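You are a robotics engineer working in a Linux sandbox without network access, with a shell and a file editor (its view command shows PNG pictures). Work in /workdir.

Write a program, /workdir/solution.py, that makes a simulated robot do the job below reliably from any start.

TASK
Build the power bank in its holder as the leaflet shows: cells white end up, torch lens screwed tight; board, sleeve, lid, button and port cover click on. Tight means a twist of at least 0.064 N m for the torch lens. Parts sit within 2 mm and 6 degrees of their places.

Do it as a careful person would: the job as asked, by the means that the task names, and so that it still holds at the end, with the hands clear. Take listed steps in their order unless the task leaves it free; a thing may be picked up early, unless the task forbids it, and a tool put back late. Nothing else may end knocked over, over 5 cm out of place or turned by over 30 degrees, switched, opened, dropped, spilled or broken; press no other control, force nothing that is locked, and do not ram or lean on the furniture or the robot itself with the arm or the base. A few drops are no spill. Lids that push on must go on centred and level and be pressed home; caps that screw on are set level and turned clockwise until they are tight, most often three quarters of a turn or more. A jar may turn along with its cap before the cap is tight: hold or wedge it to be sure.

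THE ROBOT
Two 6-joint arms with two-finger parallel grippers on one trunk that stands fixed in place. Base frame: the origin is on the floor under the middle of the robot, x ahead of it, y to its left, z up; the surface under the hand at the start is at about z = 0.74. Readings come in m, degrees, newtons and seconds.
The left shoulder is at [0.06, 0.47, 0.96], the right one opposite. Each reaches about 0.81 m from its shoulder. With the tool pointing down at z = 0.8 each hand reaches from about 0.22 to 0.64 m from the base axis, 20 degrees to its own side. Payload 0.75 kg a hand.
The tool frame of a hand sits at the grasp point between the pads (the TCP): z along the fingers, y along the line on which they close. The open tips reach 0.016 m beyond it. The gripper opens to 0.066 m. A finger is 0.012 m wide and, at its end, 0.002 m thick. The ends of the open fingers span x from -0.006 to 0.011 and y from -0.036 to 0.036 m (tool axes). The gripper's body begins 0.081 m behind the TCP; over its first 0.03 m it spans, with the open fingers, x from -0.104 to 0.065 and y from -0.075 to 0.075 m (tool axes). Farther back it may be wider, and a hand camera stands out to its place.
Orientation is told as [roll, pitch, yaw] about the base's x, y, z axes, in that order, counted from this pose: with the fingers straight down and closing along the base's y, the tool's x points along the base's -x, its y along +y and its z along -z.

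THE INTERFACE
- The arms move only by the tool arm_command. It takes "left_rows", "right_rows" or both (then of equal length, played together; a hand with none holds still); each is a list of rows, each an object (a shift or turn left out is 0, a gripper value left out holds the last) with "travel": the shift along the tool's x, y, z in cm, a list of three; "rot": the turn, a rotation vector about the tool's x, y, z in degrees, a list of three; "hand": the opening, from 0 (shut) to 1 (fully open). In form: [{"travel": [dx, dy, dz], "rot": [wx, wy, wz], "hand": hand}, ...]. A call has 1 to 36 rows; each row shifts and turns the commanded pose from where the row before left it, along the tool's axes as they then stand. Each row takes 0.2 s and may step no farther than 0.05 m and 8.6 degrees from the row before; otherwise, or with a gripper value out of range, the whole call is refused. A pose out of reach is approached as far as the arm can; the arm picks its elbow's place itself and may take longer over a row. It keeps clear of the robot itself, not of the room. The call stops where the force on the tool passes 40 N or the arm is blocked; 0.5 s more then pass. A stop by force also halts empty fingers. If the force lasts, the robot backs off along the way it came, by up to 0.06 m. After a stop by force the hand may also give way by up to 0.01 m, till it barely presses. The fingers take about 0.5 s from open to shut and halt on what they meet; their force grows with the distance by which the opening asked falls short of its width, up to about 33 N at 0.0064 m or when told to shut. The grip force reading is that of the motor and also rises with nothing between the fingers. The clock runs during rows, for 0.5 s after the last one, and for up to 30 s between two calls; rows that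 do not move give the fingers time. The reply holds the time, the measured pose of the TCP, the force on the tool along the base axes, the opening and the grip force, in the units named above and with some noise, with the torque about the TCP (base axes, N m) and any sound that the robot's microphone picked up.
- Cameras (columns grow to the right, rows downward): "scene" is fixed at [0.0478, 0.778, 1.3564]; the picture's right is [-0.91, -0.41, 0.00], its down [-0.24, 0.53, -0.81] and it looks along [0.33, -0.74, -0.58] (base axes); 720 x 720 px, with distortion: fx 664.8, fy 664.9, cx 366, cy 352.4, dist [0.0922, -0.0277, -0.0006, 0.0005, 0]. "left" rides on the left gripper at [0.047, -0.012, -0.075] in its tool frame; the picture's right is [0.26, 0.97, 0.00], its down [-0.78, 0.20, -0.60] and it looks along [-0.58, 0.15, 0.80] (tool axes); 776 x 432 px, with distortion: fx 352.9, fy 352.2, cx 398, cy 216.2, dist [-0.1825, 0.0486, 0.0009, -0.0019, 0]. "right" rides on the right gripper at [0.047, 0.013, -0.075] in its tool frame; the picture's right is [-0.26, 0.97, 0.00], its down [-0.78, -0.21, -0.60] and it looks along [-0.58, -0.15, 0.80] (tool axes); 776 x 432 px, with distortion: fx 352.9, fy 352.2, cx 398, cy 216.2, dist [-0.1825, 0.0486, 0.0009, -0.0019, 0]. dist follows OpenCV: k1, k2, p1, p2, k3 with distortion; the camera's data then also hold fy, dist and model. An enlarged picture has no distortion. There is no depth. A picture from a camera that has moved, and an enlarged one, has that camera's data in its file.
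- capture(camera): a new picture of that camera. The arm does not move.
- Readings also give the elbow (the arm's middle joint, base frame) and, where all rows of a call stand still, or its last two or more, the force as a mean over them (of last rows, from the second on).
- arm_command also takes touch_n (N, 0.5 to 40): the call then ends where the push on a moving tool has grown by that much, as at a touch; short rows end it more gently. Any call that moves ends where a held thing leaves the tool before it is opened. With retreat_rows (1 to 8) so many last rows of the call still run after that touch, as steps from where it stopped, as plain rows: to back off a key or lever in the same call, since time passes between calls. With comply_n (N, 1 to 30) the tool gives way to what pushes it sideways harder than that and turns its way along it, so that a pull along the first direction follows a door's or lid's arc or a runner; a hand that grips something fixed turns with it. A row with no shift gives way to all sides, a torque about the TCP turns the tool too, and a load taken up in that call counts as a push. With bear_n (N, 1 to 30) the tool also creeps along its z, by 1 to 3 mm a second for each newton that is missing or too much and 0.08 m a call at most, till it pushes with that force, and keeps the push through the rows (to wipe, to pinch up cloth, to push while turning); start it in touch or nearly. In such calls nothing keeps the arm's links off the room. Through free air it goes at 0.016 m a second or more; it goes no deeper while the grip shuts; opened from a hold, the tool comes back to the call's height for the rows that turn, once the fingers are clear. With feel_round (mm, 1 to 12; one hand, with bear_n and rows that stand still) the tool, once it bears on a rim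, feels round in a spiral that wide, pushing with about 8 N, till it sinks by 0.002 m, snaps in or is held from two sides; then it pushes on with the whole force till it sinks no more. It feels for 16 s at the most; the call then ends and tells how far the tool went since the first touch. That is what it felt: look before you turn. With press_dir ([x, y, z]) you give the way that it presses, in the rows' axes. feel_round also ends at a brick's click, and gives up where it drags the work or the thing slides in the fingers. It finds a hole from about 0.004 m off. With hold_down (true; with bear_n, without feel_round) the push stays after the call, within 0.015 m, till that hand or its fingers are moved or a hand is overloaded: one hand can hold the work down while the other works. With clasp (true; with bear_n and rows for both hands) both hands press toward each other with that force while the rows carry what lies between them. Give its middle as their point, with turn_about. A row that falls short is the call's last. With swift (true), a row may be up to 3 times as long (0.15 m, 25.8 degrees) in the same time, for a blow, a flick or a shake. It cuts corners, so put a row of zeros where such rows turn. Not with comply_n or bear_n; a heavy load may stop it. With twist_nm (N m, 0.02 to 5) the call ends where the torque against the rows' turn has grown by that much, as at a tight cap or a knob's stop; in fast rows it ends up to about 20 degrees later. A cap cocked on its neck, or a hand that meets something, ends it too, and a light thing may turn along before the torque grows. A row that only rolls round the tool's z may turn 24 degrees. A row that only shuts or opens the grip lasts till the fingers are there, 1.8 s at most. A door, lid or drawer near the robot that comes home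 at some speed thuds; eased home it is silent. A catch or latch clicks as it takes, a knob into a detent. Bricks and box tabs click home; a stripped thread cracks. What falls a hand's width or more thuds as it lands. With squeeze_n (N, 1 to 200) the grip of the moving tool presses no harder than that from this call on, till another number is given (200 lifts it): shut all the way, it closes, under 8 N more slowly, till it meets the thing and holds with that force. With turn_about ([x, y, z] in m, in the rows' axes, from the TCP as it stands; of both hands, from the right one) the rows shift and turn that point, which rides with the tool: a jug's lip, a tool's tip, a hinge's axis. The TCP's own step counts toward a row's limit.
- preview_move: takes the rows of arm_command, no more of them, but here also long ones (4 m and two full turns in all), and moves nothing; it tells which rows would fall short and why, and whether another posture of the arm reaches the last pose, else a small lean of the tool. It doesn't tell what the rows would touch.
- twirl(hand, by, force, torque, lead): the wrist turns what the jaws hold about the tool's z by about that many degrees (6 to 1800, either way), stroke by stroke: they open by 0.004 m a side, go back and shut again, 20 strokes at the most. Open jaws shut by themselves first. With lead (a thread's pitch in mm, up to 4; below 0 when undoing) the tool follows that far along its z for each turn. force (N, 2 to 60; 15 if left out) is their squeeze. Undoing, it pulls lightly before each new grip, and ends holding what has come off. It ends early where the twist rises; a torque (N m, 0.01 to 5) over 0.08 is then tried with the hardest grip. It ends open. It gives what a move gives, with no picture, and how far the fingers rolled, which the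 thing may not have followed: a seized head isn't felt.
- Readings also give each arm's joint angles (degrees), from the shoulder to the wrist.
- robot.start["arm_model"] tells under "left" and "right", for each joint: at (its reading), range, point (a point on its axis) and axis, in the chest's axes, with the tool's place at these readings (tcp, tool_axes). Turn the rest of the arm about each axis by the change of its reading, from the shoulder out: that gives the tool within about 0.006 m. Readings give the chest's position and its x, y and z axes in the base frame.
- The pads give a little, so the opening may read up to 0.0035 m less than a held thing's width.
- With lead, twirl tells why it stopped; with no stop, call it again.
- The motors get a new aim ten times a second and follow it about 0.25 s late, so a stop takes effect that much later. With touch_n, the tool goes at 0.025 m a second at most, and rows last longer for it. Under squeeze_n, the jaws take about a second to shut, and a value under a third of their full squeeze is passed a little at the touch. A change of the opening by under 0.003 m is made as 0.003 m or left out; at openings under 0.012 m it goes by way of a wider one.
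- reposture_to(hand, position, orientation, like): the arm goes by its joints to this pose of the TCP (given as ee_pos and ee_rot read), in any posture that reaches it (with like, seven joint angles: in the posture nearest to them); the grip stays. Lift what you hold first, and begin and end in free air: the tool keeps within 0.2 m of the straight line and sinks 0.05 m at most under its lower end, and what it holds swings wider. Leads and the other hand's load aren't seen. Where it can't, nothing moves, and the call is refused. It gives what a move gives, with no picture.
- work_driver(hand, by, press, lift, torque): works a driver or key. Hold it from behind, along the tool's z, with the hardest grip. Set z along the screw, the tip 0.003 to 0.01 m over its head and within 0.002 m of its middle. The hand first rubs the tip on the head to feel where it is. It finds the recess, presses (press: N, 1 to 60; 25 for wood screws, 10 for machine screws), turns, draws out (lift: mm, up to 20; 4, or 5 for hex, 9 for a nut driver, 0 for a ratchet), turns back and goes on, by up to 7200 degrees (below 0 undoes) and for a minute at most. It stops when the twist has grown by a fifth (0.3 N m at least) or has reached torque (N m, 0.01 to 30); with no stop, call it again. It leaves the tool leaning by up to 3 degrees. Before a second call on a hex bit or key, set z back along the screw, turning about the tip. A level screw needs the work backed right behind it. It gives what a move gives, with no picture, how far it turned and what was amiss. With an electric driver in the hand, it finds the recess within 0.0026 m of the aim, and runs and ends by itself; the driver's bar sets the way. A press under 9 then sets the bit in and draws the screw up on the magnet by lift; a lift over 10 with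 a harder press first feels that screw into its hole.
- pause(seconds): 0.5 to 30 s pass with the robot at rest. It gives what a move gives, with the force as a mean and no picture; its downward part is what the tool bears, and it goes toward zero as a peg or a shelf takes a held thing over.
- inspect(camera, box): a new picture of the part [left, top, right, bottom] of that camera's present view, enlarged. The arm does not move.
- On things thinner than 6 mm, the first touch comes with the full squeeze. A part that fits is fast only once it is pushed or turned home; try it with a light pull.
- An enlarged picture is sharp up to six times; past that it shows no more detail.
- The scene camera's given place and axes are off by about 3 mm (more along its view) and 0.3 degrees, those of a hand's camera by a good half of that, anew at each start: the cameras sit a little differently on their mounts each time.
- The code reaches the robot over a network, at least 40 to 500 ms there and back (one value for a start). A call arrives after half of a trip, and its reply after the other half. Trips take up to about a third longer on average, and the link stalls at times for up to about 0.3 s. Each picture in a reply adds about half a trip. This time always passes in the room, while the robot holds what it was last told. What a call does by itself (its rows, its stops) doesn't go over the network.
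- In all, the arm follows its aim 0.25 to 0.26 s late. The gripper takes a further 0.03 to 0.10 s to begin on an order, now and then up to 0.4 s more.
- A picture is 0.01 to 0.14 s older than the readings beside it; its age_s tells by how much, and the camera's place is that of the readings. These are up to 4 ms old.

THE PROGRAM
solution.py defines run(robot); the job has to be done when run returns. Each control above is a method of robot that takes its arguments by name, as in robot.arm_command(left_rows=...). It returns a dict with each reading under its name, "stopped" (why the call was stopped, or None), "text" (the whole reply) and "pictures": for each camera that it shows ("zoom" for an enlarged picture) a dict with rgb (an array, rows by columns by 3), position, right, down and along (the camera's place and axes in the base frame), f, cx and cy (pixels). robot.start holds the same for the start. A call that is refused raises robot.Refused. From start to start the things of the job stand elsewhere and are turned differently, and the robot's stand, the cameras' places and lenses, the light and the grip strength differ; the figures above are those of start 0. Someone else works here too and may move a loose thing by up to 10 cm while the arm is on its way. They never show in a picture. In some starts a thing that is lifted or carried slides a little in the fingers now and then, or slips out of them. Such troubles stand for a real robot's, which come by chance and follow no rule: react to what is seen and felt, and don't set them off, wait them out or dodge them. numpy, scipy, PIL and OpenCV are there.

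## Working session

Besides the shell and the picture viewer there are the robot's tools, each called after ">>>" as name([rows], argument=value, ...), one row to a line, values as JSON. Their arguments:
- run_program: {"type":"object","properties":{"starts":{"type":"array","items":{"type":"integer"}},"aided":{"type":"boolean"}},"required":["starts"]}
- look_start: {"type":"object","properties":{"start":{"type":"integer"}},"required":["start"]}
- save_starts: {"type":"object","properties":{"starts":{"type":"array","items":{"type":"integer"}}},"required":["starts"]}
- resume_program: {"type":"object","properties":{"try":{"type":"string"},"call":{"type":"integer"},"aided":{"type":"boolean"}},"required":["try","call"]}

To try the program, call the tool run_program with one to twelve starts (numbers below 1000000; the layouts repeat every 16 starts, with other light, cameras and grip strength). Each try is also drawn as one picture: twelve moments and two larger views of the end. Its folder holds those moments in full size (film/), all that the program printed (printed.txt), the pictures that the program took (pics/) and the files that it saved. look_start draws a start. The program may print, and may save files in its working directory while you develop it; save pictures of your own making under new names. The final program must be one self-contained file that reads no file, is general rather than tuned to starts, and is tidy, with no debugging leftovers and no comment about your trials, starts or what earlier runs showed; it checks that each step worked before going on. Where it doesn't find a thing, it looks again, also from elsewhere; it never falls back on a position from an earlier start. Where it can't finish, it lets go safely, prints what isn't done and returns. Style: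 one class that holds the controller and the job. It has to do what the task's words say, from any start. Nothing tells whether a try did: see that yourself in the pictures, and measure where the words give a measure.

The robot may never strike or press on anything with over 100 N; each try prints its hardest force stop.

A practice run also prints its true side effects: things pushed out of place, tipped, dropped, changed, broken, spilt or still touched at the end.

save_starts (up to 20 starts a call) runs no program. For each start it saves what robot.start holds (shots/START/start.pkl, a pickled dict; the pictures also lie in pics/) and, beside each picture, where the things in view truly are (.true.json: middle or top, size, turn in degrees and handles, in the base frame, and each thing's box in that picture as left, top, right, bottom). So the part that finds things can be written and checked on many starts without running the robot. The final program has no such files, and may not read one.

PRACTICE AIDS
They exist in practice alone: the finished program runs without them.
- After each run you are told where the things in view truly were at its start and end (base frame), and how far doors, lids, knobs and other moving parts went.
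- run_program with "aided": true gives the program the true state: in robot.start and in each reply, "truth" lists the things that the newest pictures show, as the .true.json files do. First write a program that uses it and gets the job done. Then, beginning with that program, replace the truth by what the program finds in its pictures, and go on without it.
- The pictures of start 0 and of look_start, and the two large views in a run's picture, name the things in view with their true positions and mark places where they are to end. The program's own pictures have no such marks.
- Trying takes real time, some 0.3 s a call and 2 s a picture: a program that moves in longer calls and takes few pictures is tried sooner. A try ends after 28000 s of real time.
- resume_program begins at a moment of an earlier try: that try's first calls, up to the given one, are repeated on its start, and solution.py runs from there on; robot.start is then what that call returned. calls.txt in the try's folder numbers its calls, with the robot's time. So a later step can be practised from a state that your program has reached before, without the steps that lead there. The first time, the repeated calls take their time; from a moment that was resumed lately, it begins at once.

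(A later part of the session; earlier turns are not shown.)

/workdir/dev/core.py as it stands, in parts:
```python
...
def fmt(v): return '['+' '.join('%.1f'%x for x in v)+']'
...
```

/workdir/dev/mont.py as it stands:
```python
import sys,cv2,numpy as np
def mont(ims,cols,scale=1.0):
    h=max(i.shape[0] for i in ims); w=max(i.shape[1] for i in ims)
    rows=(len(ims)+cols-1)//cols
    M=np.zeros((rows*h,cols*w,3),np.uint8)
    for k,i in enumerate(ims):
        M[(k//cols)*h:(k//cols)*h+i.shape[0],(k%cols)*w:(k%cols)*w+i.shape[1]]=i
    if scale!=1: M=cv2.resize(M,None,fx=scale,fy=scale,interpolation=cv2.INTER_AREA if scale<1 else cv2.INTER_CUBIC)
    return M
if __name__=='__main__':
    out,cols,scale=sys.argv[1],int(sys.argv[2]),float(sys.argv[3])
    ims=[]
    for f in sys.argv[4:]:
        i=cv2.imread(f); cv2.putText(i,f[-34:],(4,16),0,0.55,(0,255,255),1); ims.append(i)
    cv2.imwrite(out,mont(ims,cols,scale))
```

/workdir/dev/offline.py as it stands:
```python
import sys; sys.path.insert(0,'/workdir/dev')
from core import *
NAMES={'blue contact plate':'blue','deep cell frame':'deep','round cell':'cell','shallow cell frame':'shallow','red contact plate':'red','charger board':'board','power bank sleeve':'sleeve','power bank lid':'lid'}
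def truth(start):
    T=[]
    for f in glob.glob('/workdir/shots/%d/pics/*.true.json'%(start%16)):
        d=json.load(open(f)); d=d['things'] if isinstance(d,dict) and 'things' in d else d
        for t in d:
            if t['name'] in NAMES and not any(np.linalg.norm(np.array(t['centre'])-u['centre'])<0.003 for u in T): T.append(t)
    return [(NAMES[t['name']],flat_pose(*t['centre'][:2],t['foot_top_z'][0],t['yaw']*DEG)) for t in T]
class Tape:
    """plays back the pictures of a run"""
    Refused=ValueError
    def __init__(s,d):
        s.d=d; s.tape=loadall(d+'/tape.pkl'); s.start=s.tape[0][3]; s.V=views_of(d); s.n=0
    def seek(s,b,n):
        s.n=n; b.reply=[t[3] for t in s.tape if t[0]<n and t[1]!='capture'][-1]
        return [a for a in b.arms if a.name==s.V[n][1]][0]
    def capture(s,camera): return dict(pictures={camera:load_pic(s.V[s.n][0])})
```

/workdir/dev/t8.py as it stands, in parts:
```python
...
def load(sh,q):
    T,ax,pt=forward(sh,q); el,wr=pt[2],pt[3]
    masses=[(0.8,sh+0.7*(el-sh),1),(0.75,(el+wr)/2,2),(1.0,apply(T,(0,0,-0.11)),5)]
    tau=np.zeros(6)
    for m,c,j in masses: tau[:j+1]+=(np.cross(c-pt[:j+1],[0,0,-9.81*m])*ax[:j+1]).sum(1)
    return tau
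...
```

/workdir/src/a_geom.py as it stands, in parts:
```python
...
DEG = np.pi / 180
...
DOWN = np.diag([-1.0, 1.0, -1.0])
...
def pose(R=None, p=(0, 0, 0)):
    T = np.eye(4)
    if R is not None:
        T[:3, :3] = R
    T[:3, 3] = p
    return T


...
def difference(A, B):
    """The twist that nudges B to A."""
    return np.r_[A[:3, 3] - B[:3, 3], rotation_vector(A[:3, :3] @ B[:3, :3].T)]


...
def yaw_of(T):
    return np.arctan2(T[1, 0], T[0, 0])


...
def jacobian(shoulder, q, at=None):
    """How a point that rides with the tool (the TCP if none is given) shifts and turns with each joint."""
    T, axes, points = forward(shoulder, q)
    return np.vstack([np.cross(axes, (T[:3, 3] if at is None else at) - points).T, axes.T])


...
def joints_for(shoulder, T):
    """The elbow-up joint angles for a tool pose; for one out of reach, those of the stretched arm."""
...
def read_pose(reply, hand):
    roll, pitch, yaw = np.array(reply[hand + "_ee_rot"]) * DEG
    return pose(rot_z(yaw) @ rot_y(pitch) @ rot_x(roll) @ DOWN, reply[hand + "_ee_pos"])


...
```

```bash
cd /workdir; cat dev/e6.py; cat > dev/k2.py <<'E'
import sys; sys.path.insert(0,'/workdir/dev')
from core import *
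st,log=pickle.load(open('runs/012_start1/log.pkl','rb'))
h='left'; sh=np.array([0.06,0.47,0.96])
for e in log[:60]:
    if e[0]!='move': continue
    r=e[3]; q=joints_for(sh,read_pose(r,h)); L=joints_for(sh,e[2])-q; W=np.r_[r[h+'_ft_force'],r[h+'_torque']]
    print(fmt(difference(e[2],read_pose(r,h))[:3]*1000),'F',fmt(W[:3]),'lag',fmt(L/DEG*10),'tau',fmt(-jacobian(sh,q).T@W*10))
E
python3 dev/k2.py | head -40
```

```text
def run(robot):
    b=Bot(robot); h='left'; rng=np.random.default_rng(0); sh=SH[h]
    T0=tool([0.49,0.10,0.87],90,20); b.jgo(h,T0,still=3)
    def rec(tag,G): b.log[-1]+=(tag,G)
    for trial in range(4):
      for mode in ('direct','lift','joint','dither'):
        G=nudged(T0,np.r_[rng.uniform(-0.02,0.02,3),rng.uniform(-3,3,3)*DEG]); C=G.copy()
        b.goto(h,shifted(G,[0,0,0.03]),still=0); b.play(h,[shifted(G,[0,0,0.015]),G,G]); rec((mode,trial,0),G)
        for k in range(1,7):
            R=read_pose(b.last,h); C=nudged(C,difference(G,R))
            if mode=='direct': b.play(h,[C])
            elif mode=='lift': b.play(h,[shifted(C,[0,0,0.008]),shifted(C,[0,0,0.008]),shifted(C,[0,0,0.004]),C])
            elif mode=='joint':
                q=joints_for(sh,C); d=np.array([0.8,-0.8,-1.5,1.5,1.5,1.5])*DEG
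                b.play(h,[forward(sh,q+d*f)[0] for f in(1,1,0.5,0)])
            else:
                q=joints_for(sh,C); d=np.array([0.5,-0.5,1.0,1.0,1.0,1.0])*DEG
                b.play(h,[forward(sh,q+d*f)[0] for f in(1,-0.85,0.7,-0.6,0.5,-0.4,0.3,-0.2,0)])
            rec((mode,trial,k),G)
        for k,dz in((7,0.003),(8,0.008)):
            b.play(h,[shifted(C,[0,0,-dz])]); rec((mode,trial,k),shifted(G,[0,0,-dz]))
    b.save()
    f=open('touch.txt','w')
    def say(tag):
        r=b.last; print(tag,r['t'],'cmd',(b.C[h][:3,3]*1000).round(1),'read',np.array(r['left_ee_pos'])*1000,r['left_ee_rot'],r['left_ft_force'],r['left_torque'],r['left_width'],r['stopped'],[l for l in r['text'].split('\n') if not l.startswith(('left_','right_','chest','t:','left joints'))],file=f,flush=True)
    G=tool([0.37,0.20,0.79],0,0); b.jgo(h,shifted(G,[0,0,0.1]),hand=0); b.goto(h,G); say('above')
    b.play(h,[shifted(G,[0,0,-0.005*k]) for k in range(1,11)],touch_n=4); say('touch4')
    b.play(h,[b.C[h]]*2); say('hold')
    for k in range(4): b.play(h,[shifted(b.C[h],[0,0,-0.004])]); say('down4')
    b.play(h,[shifted(b.C[h],[0,0,0.03])]); say('up30')
    b.play(h,[b.C[h]]*10,bear_n=5); say('bear5')
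    b.play(h,[b.C[h]]*10,bear_n=5); say('bear5')
    b.play(h,[b.C[h]]*10,bear_n=20); say('bear20')
    b.play(h,[b.C[h]]*2); say('hold')
    b.play(h,[shifted(b.C[h],[0,0,0.008])]); say('up8')
    b.play(h,[b.C[h]]*5,bear_n=10,feel_round=3); say('feel')
    b.play(h,[b.C[h]]*2); say('hold')
    b.play(h,[shifted(b.C[h],[0,0,0.03])]); say('up30')
    b.play(h,[shifted(b.C[h],[0,0,-0.005*k]) for k in range(1,21)]); say('ram')
    b.play(h,[b.C[h]]*2); say('hold')
    b.play(h,[shifted(b.C[h],[0,0,0.04])]); say('up40')
[3.4 0.5 -1.3] F [-2.6 2.0 0.2] lag [2.6 5.1 -6.5 -0.5 0.4 -1.5] tau [1.4 -2.4 -9.2 -0.9 -6.9 -0.1]
[1.8 0.6 -1.1] F [-4.5 2.3 -0.2] lag [2.0 4.8 -6.8 -0.9 4.8 -2.5] tau [6.7 -3.9 -12.8 -0.3 -8.8 -0.1]
[0.5 2.5 -5.8] F [0.3 -0.6 2.3] lag [1.8 3.9 3.3 1.0 -3.5 1.2] tau [1.9 13.0 8.3 1.8 0.8 -0.1]
[-0.1 3.1 -5.0] F [-0.3 0.1 0.3] lag [1.3 1.5 6.0 3.2 -4.2 -0.9] tau [0.9 0.6 -0.7 0.7 -1.4 0.2]
[-0.3 3.7 -3.8] F [1.0 0.1 0.8] lag [1.1 -0.3 6.5 5.5 -3.0 -2.2] tau [-3.9 5.2 4.6 -0.4 1.7 -0.2]
[-0.4 2.5 -1.5] F [-2.4 1.1 -0.4] lag [0.9 -3.2 8.6 1.9 -5.7 -2.1] tau [3.9 -4.0 -7.5 -0.2 -4.1 -0.1]
[-0.6 1.8 1.2] F [2.0 -0.9 0.2] lag [0.5 -6.4 9.7 0.7 -6.2 -1.0] tau [-3.1 2.6 5.9 -0.3 3.4 -0.2]
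[-0.8 1.0 3.9] F [0.4 0.4 -0.8] lag [0.2 -9.4 10.4 -0.7 -6.2 1.1] tau [-3.4 -4.0 -1.8 -1.8 0.7 -0.2]
[0.6 0.4 7.6] F [3.5 -1.2 0.2] lag [-0.0 -10.8 5.6 2.0 -3.3 -0.1] tau [-7.9 4.6 10.3 -0.6 6.8 0.1]
[-0.2 1.1 4.6] F [2.1 -2.3 -0.2] lag [0.2 -9.4 9.0 0.9 -5.7 1.2] tau [2.2 1.3 7.1 1.7 4.6 0.1]
[-0.7 1.2 0.8] F [2.6 -0.9 0.5] lag [-0.2 -5.9 9.5 1.2 -7.3 1.0] tau [-5.6 5.0 8.4 -0.3 4.7 0.0]
[1.9 0.5 17.1] F [0.6 -0.8 -1.5] lag [-0.6 -16.8 -2.8 7.0 5.0 -1.2] tau [0.9 -6.8 -1.4 0.6 2.5 0.2]
[-1.0 0.8 -2.8] F [0.2 -1.1 2.0] lag [-0.6 0.1 4.8 1.8 -3.0 0.2] tau [4.2 10.9 7.4 2.5 0.8 0.2]
[-2.2 0.8 -4.9] F [0.7 -0.1 0.5] lag [-0.7 -0.3 9.9 -0.5 -7.1 4.4] tau [-1.8 2.6 2.5 -0.2 0.6 -0.1]
[-2.2 0.3 -3.6] F [0.7 -0.8 1.5] lag [-1.0 -0.4 7.6 -0.6 -4.7 2.9] tau [1.5 8.3 6.4 0.9 1.1 -0.2]
[-0.8 0.1 -1.7] F [1.8 -0.1 0.4] lag [-0.9 -1.1 5.3 1.0 -4.9 1.7] tau [-5.7 2.6 4.4 -1.6 2.3 -0.1]
[0.2 -0.5 0.3] F [0.8 -0.1 0.4] lag [-0.6 -0.6 0.4 0.7 -1.9 3.2] tau [-1.7 1.9 2.2 -0.1 0.4 -0.3]
[-0.1 0.9 -2.5] F [0.5 0.2 0.5] lag [-0.2 -1.1 6.7 1.8 -7.1 1.1] tau [-2.3 1.9 1.2 -0.2 -0.5 -0.0]
[-0.9 1.1 -2.5] F [1.4 -1.2 0.3] lag [0.2 -2.2 9.0 -0.4 -7.2 2.8] tau [0.4 2.8 5.4 0.6 3.1 -0.1]
[-1.2 1.1 -4.4] F [1.3 0.1 1.0] lag [-0.1 -0.3 9.0 -0.2 -7.5 4.0] tau [-4.7 5.6 5.0 -0.6 1.4 -0.1]
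[-1.4 0.9 -6.7] F [0.3 -0.3 1.5] lag [-0.1 3.4 6.5 -0.7 -5.9 3.5] tau [0.4 7.9 5.0 0.3 0.3 -0.0]
[-0.7 -1.7 -0.2] F [-4.0 3.9 -0.7] lag [-1.2 1.4 -1.9 -1.5 0.4 -1.6] tau [-2.0 -6.2 -14.0 -3.3 -10.1 -0.3]
[-2.0 -0.3 -7.2] F [0.2 0.0 1.6] lag [-0.9 2.9 8.5 -2.6 -7.5 3.9] tau [-0.5 8.5 4.7 0.5 -0.2 0.0]
[-1.7 0.8 -5.0] F [-0.6 0.3 1.1] lag [-0.7 -1.3 11.9 -0.2 -9.5 0.2] tau [1.4 5.5 1.6 0.7 -1.5 -0.3]
[-0.8 -0.6 2.3] F [2.0 -1.9 1.3] lag [-1.0 -6.0 7.5 -0.8 -6.3 -0.7] tau [1.1 8.9 10.0 1.4 4.4 -0.1]
[-0.1 -0.4 5.1] F [3.2 -3.0 0.5] lag [-0.1 -8.4 6.7 -1.8 -5.5 -0.3] tau [1.5 5.5 11.5 1.6 7.3 -0.3]
[-0.4 0.2 4.9] F [3.6 -1.9 1.1] lag [0.0 -8.2 6.4 -0.8 -3.4 -1.5] tau [-5.2 8.8 12.7 -0.1 7.4 -0.2]
[0.4 -0.3 5.5] F [2.1 -1.2 0.1] lag [0.0 -6.4 2.1 -0.4 -1.5 -2.4] tau [-2.5 1.9 5.6 -0.2 4.1 -0.1]
[0.2 -0.4 2.6] F [1.6 -0.2 1.2] lag [0.2 -4.4 4.1 -1.9 -4.3 -1.3] tau [-4.8 7.4 6.7 -0.9 2.5 -0.3]
[-0.6 0.4 -0.2] F [3.3 -1.5 1.0] lag [0.3 -3.2 6.8 -1.9 -4.9 1.0] tau [-5.6 7.6 11.1 -0.4 6.3 -0.3]
[-1.5 0.9 -4.4] F [1.2 -0.8 1.2] lag [0.1 -0.8 10.1 -2.1 -7.2 3.7] tau [-0.8 7.1 6.5 0.5 2.1 0.0]
[-0.2 -1.5 9.4] F [3.8 -2.2 -1.7] lag [-1.3 -14.7 10.0 -2.2 -10.2 5.2] tau [-4.4 -6.4 6.1 -0.5 7.4 -0.1]
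[-1.6 1.2 -6.5] F [-0.2 0.8 1.5] lag [-0.2 2.1 9.0 -1.4 -8.8 3.3] tau [-2.1 6.6 1.9 -0.3 -1.8 -0.1]
[-0.1 0.1 -1.8] F [-0.6 0.9 0.7] lag [-0.6 0.9 1.7 1.2 -3.1 0.8] tau [-1.8 2.9 -0.7 -0.1 -1.4 0.2]
[0.3 1.1 -0.6] F [1.9 -0.6 1.7] lag [0.6 -1.2 3.2 1.1 -2.9 1.8] tau [-4.4 11.0 10.5 0.6 3.8 0.0]
[0.8 0.2 2.1] F [-1.8 1.0 -0.7] lag [0.1 -2.9 1.2 1.5 -1.8 0.1] tau [2.4 -5.7 -7.9 -0.3 -3.8 0.0]
[0.6 1.5 2.3] F [1.0 0.3 0.6] lag [0.4 -5.1 4.6 3.5 -3.4 -2.1] tau [-5.2 4.7 4.5 -1.0 2.5 -0.1]
[1.3 -1.2 6.6] F [0.0 -0.8 -1.0] lag [-0.7 -6.6 -0.5 1.5 -1.1 -1.1] tau [3.3 -4.5 -1.2 0.9 0.9 -0.0]
[0.0 0.4 5.3] F [4.3 -1.8 -1.1] lag [-0.2 -7.8 4.0 1.3 -1.6 -0.3] tau [-8.0 -2.2 9.0 -1.4 7.9 -0.2]
[0.5 -0.0 4.1] F [2.5 -1.9 0.1] lag [-0.3 -4.7 0.6 1.9 0.1 -0.9] tau [-0.7 2.8 8.5 0.5 4.8 -0.2]
```

```bash
cd /workdir; python3 dev/k2.py >/dev/null; sed -i 's/log\[:60\]/log[-0:]/' dev/k2.py; cut -c1-200 runs/012_start1/touch.txt | head -12; cat > dev/k3.py <<'E'
import sys,re; sys.path.insert(0,'/workdir/dev')
from core import *
sh=np.array([0.06,0.47,0.96])
for l in open('runs/012_start1/touch.txt').readlines()[:10]:
    v=[np.array(x.replace(',',' ').split(),float) for x in re.findall(r'\[([-\d\., e]+)\]',l)[:5]]
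    R=read_pose({'l_ee_pos':v[1]/1000,'l_ee_rot':v[2]},'l'); C=pose(DOWN,v[0]/1000); q=joints_for(sh,R)
    print(l.split()[0],'lag',fmt((joints_for(sh,C)-q)/DEG*10),'tau',fmt(-jacobian(sh,q).T@np.r_[v[3],v[4]]*10))
E
python3 dev/k3.py
```

```text
above 214.3 cmd [370. 200. 790.] read [373.1 196.8 795.2] [-0.7, -0.4, 0.2] [-0.5, 0.3, 1.0] [0.07, 0.05, 0.01] 0.0 None []
touch4 216.9 cmd [370. 200. 740.] read [372.8 197.1 756.1] [-0.7, -0.4, 0.1] [-0.7, 1.1, 2.3] [-0.03, -0.06, 0.01] 0.0 stopped in row 10 (left hand): the force on the tool changed by as much as was as
hold 217.8 cmd [370. 200. 740.] read [372.8 197.1 756.1] [-0.7, -0.4, 0.0] [0.2, 0.2, -0.5] [-0.01, -0.05, -0.01] 0.0 None []
down4 218.6 cmd [370. 200. 736.] read [372.9 197.  756.1] [-0.7, -0.4, 0.0] [-1.5, 2.5, 4.1] [0.11, 0.12, -0.03] 0.0 None []
down4 219.4 cmd [370. 200. 732.] read [373.  197.  755.9] [-0.7, -0.4, 0.0] [-5.5, 5.7, 14.0] [0.15, 0.3, -0.04] 0.0 None []
down4 220.2 cmd [370. 200. 728.] read [373.2 197.  755.8] [-0.8, -0.5, 0.0] [-9.4, 8.3, 24.7] [0.24, 0.42, -0.03] 0.0 None []
down4 220.9 cmd [370. 200. 724.] read [373.3 197.  755.7] [-0.8, -0.5, 0.0] [-12.3, 11.6, 32.4] [0.25, 0.59, -0.04] 0.0 None []
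up30 221.7 cmd [370. 200. 754.] read [371.  198.8 762.1] [-0.3, 0.2, 0.0] [1.5, -1.4, -1.4] [-0.06, -0.05, 0.02] 0.0 None []
bear5 224.3 cmd [370. 200. 754.] read [373.5 196.9 756. ] [-0.9, -0.5, 0.0] [-4.2, 4.0, 13.7] [0.11, 0.25, -0.05] 0.0 None []
bear5 226.9 cmd [370. 200. 754.] read [373.5 196.8 756. ] [-0.9, -0.5, 0.0] [-3.7, 2.9, 10.5] [0.08, 0.18, -0.03] 0.0 None []
bear20 229.5 cmd [370. 200. 754.] read [373.6 196.9 755.9] [-0.9, -0.5, 0.0] [-6.7, 5.4, 18.7] [0.05, 0.22, -0.01] 0.0 None []
hold 230.4 cmd [370. 200. 754.] read [373.6 196.9 755.9] [-0.9, -0.5, 0.0] [-6.1, 5.6, 17.0] [0.09, 0.2, -0.03] 0.0 None []
above lag [-0.7 4.2 5.6 3.6 -2.2 -1.2] tau [0.3 2.4 -0.9 0.1 -2.0 0.1]
touch4 lag [-0.8 21.3 2.3 4.0 -16.0 -2.9] tau [-1.6 7.6 0.0 -0.5 -1.8 0.1]
hold lag [-0.8 21.3 2.3 4.1 -16.0 -3.9] tau [-1.1 -1.6 -0.5 -0.6 0.5 -0.1]
down4 lag [-0.8 26.9 2.1 4.1 -21.4 -3.9] tau [-3.4 9.7 -5.1 -1.4 -7.0 -0.3]
down4 lag [-0.9 32.4 1.6 4.1 -26.5 -4.0] tau [-2.4 38.8 -8.3 -0.6 -18.6 -0.4]
down4 lag [-1.1 38.6 -0.0 4.2 -29.6 -4.3] tau [-0.0 72.3 -7.8 0.3 -29.0 -0.3]
down4 lag [-1.2 44.4 -0.7 4.2 -34.7 -4.4] tau [-2.4 94.0 -12.1 0.2 -38.8 -0.3]
up30 lag [-1.4 9.6 3.5 5.3 -12.6 -5.3] tau [0.1 -0.9 6.6 0.3 4.9 0.2]
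bear5 lag [-1.6 1.1 3.3 5.4 5.2 -5.8] tau [-0.6 42.5 0.6 -0.1 -13.7 -0.5]
bear5 lag [-1.5 1.1 3.5 5.4 5.1 -5.6] tau [1.3 32.2 -0.5 0.5 -10.9 -0.3]
```

```bash
cd /workdir; cat > dev/k4.py <<'E'
import sys; sys.path.insert(0,'/workdir/dev')
from offline import *
for s in range(16):
    T=truth(s); d={k:P for k,P in T}
    H=d['red'][:2,3]+(0.04,0.165)
    print(s,'H',(H*1000).round().astype(int),'L %.0f R %.0f'%(np.hypot(*(H-(0.06,0.47)))*1000,np.hypot(*(H-(0.06,-0.47)))*1000),' '.join('%s(%d,%d,%d)'%(k[:3],*d[k][:2,3]*1000,yaw_of(d[k])/DEG) for k in('blue','deep','shallow','board','sleeve','lid') if k in d))
E
python3 dev/k4.py
```

```text
0 H [468 109] L 545 R 708 blu(340,-58,-89) dee(350,190,-177) sha(323,-335,-71) boa(516,-54,-89) sle(536,-285,13)
1 H [529  99] L 598 R 737 blu(401,-60,-94) dee(407,142,-98) sha(442,-353,14) boa(709,-255,106) sle(576,-250,-75)
2 H [428  90] L 529 R 670 blu(300,-75,-90) dee(345,75,-75) sha(337,-236,96) boa(486,-133,-62) sle(552,-269,-87)
3 H [462  49] L 582 R 656 blu(335,-127,-83) dee(363,258,-174) sha(348,-319,114) boa(486,-129,109) sle(628,-261,-90)
4 H [505   6] L 643 R 652 blu(377,-160,-89) dee(424,-13,133) sha(408,-366,68) boa(711,-322,72) sle(574,-345,-95)
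5 H [508 135] L 559 R 753 blu(380,-25,-93) dee(435,125,-90) sha(408,-186,-119) boa(590,110,84) sle(679,-200,-161)
6 H [485  95] L 567 R 707 blu(358,-76,-86) dee(370,140,28) sha(372,-229,18) boa(533,-64,-86) sle(622,-255,105)
7 H [584  25] L 687 R 721 blu(456,-140,-90) dee(469,100,-29) sha(452,-376,133) boa(632,-140,-90) sle(579,-298,176)
8 H [468 -42] L 655 R 591 blu(340,-206,-90) dee(386,-53,-119) sha(329,-371,60) boa(516,-207,-90) sle(619,-440,60)
9 H [478  90] L 565 R 699 blu(350,-75,-90) dee(299,122,-91) sha(420,-243,161) boa(556,-192,20) sle(640,-272,-178)
10 H [583 119] L 630 R 788 blu(455,-47,-89) dee(473,113,-102) sha(457,-241,160) boa(631,-45,-89) sle(666,-252,14)
11 H [578 140] L 614 R 800 blu(450,-25,-90) dee(489,168,115) sha(452,-274,-62) boa(440,-149,-59) sle(719,-163,-177)
12 H [478  90] L 565 R 699 blu(350,-75,-90) dee(363,85,92) sha(350,-225,85) boa(526,-75,-90) sle(636,-215,119)
13 H [406 160] L 465 R 719 blu(278,-2,-92) dee(297,143,23) sha(310,-151,158) boa(431,7,-98) sle(478,-246,-138)
14 H [408  61] L 537 R 635 blu(280,-102,-91) dee(285,243,-163) sha(301,-257,158) boa(456,-106,-91) sle(571,-291,-78)
15 H [527  34] L 639 R 687 blu(399,-130,-91) dee(422,188,167) sha(362,-275,-90) boa(683,-339,77) sle(568,-309,-81)
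```

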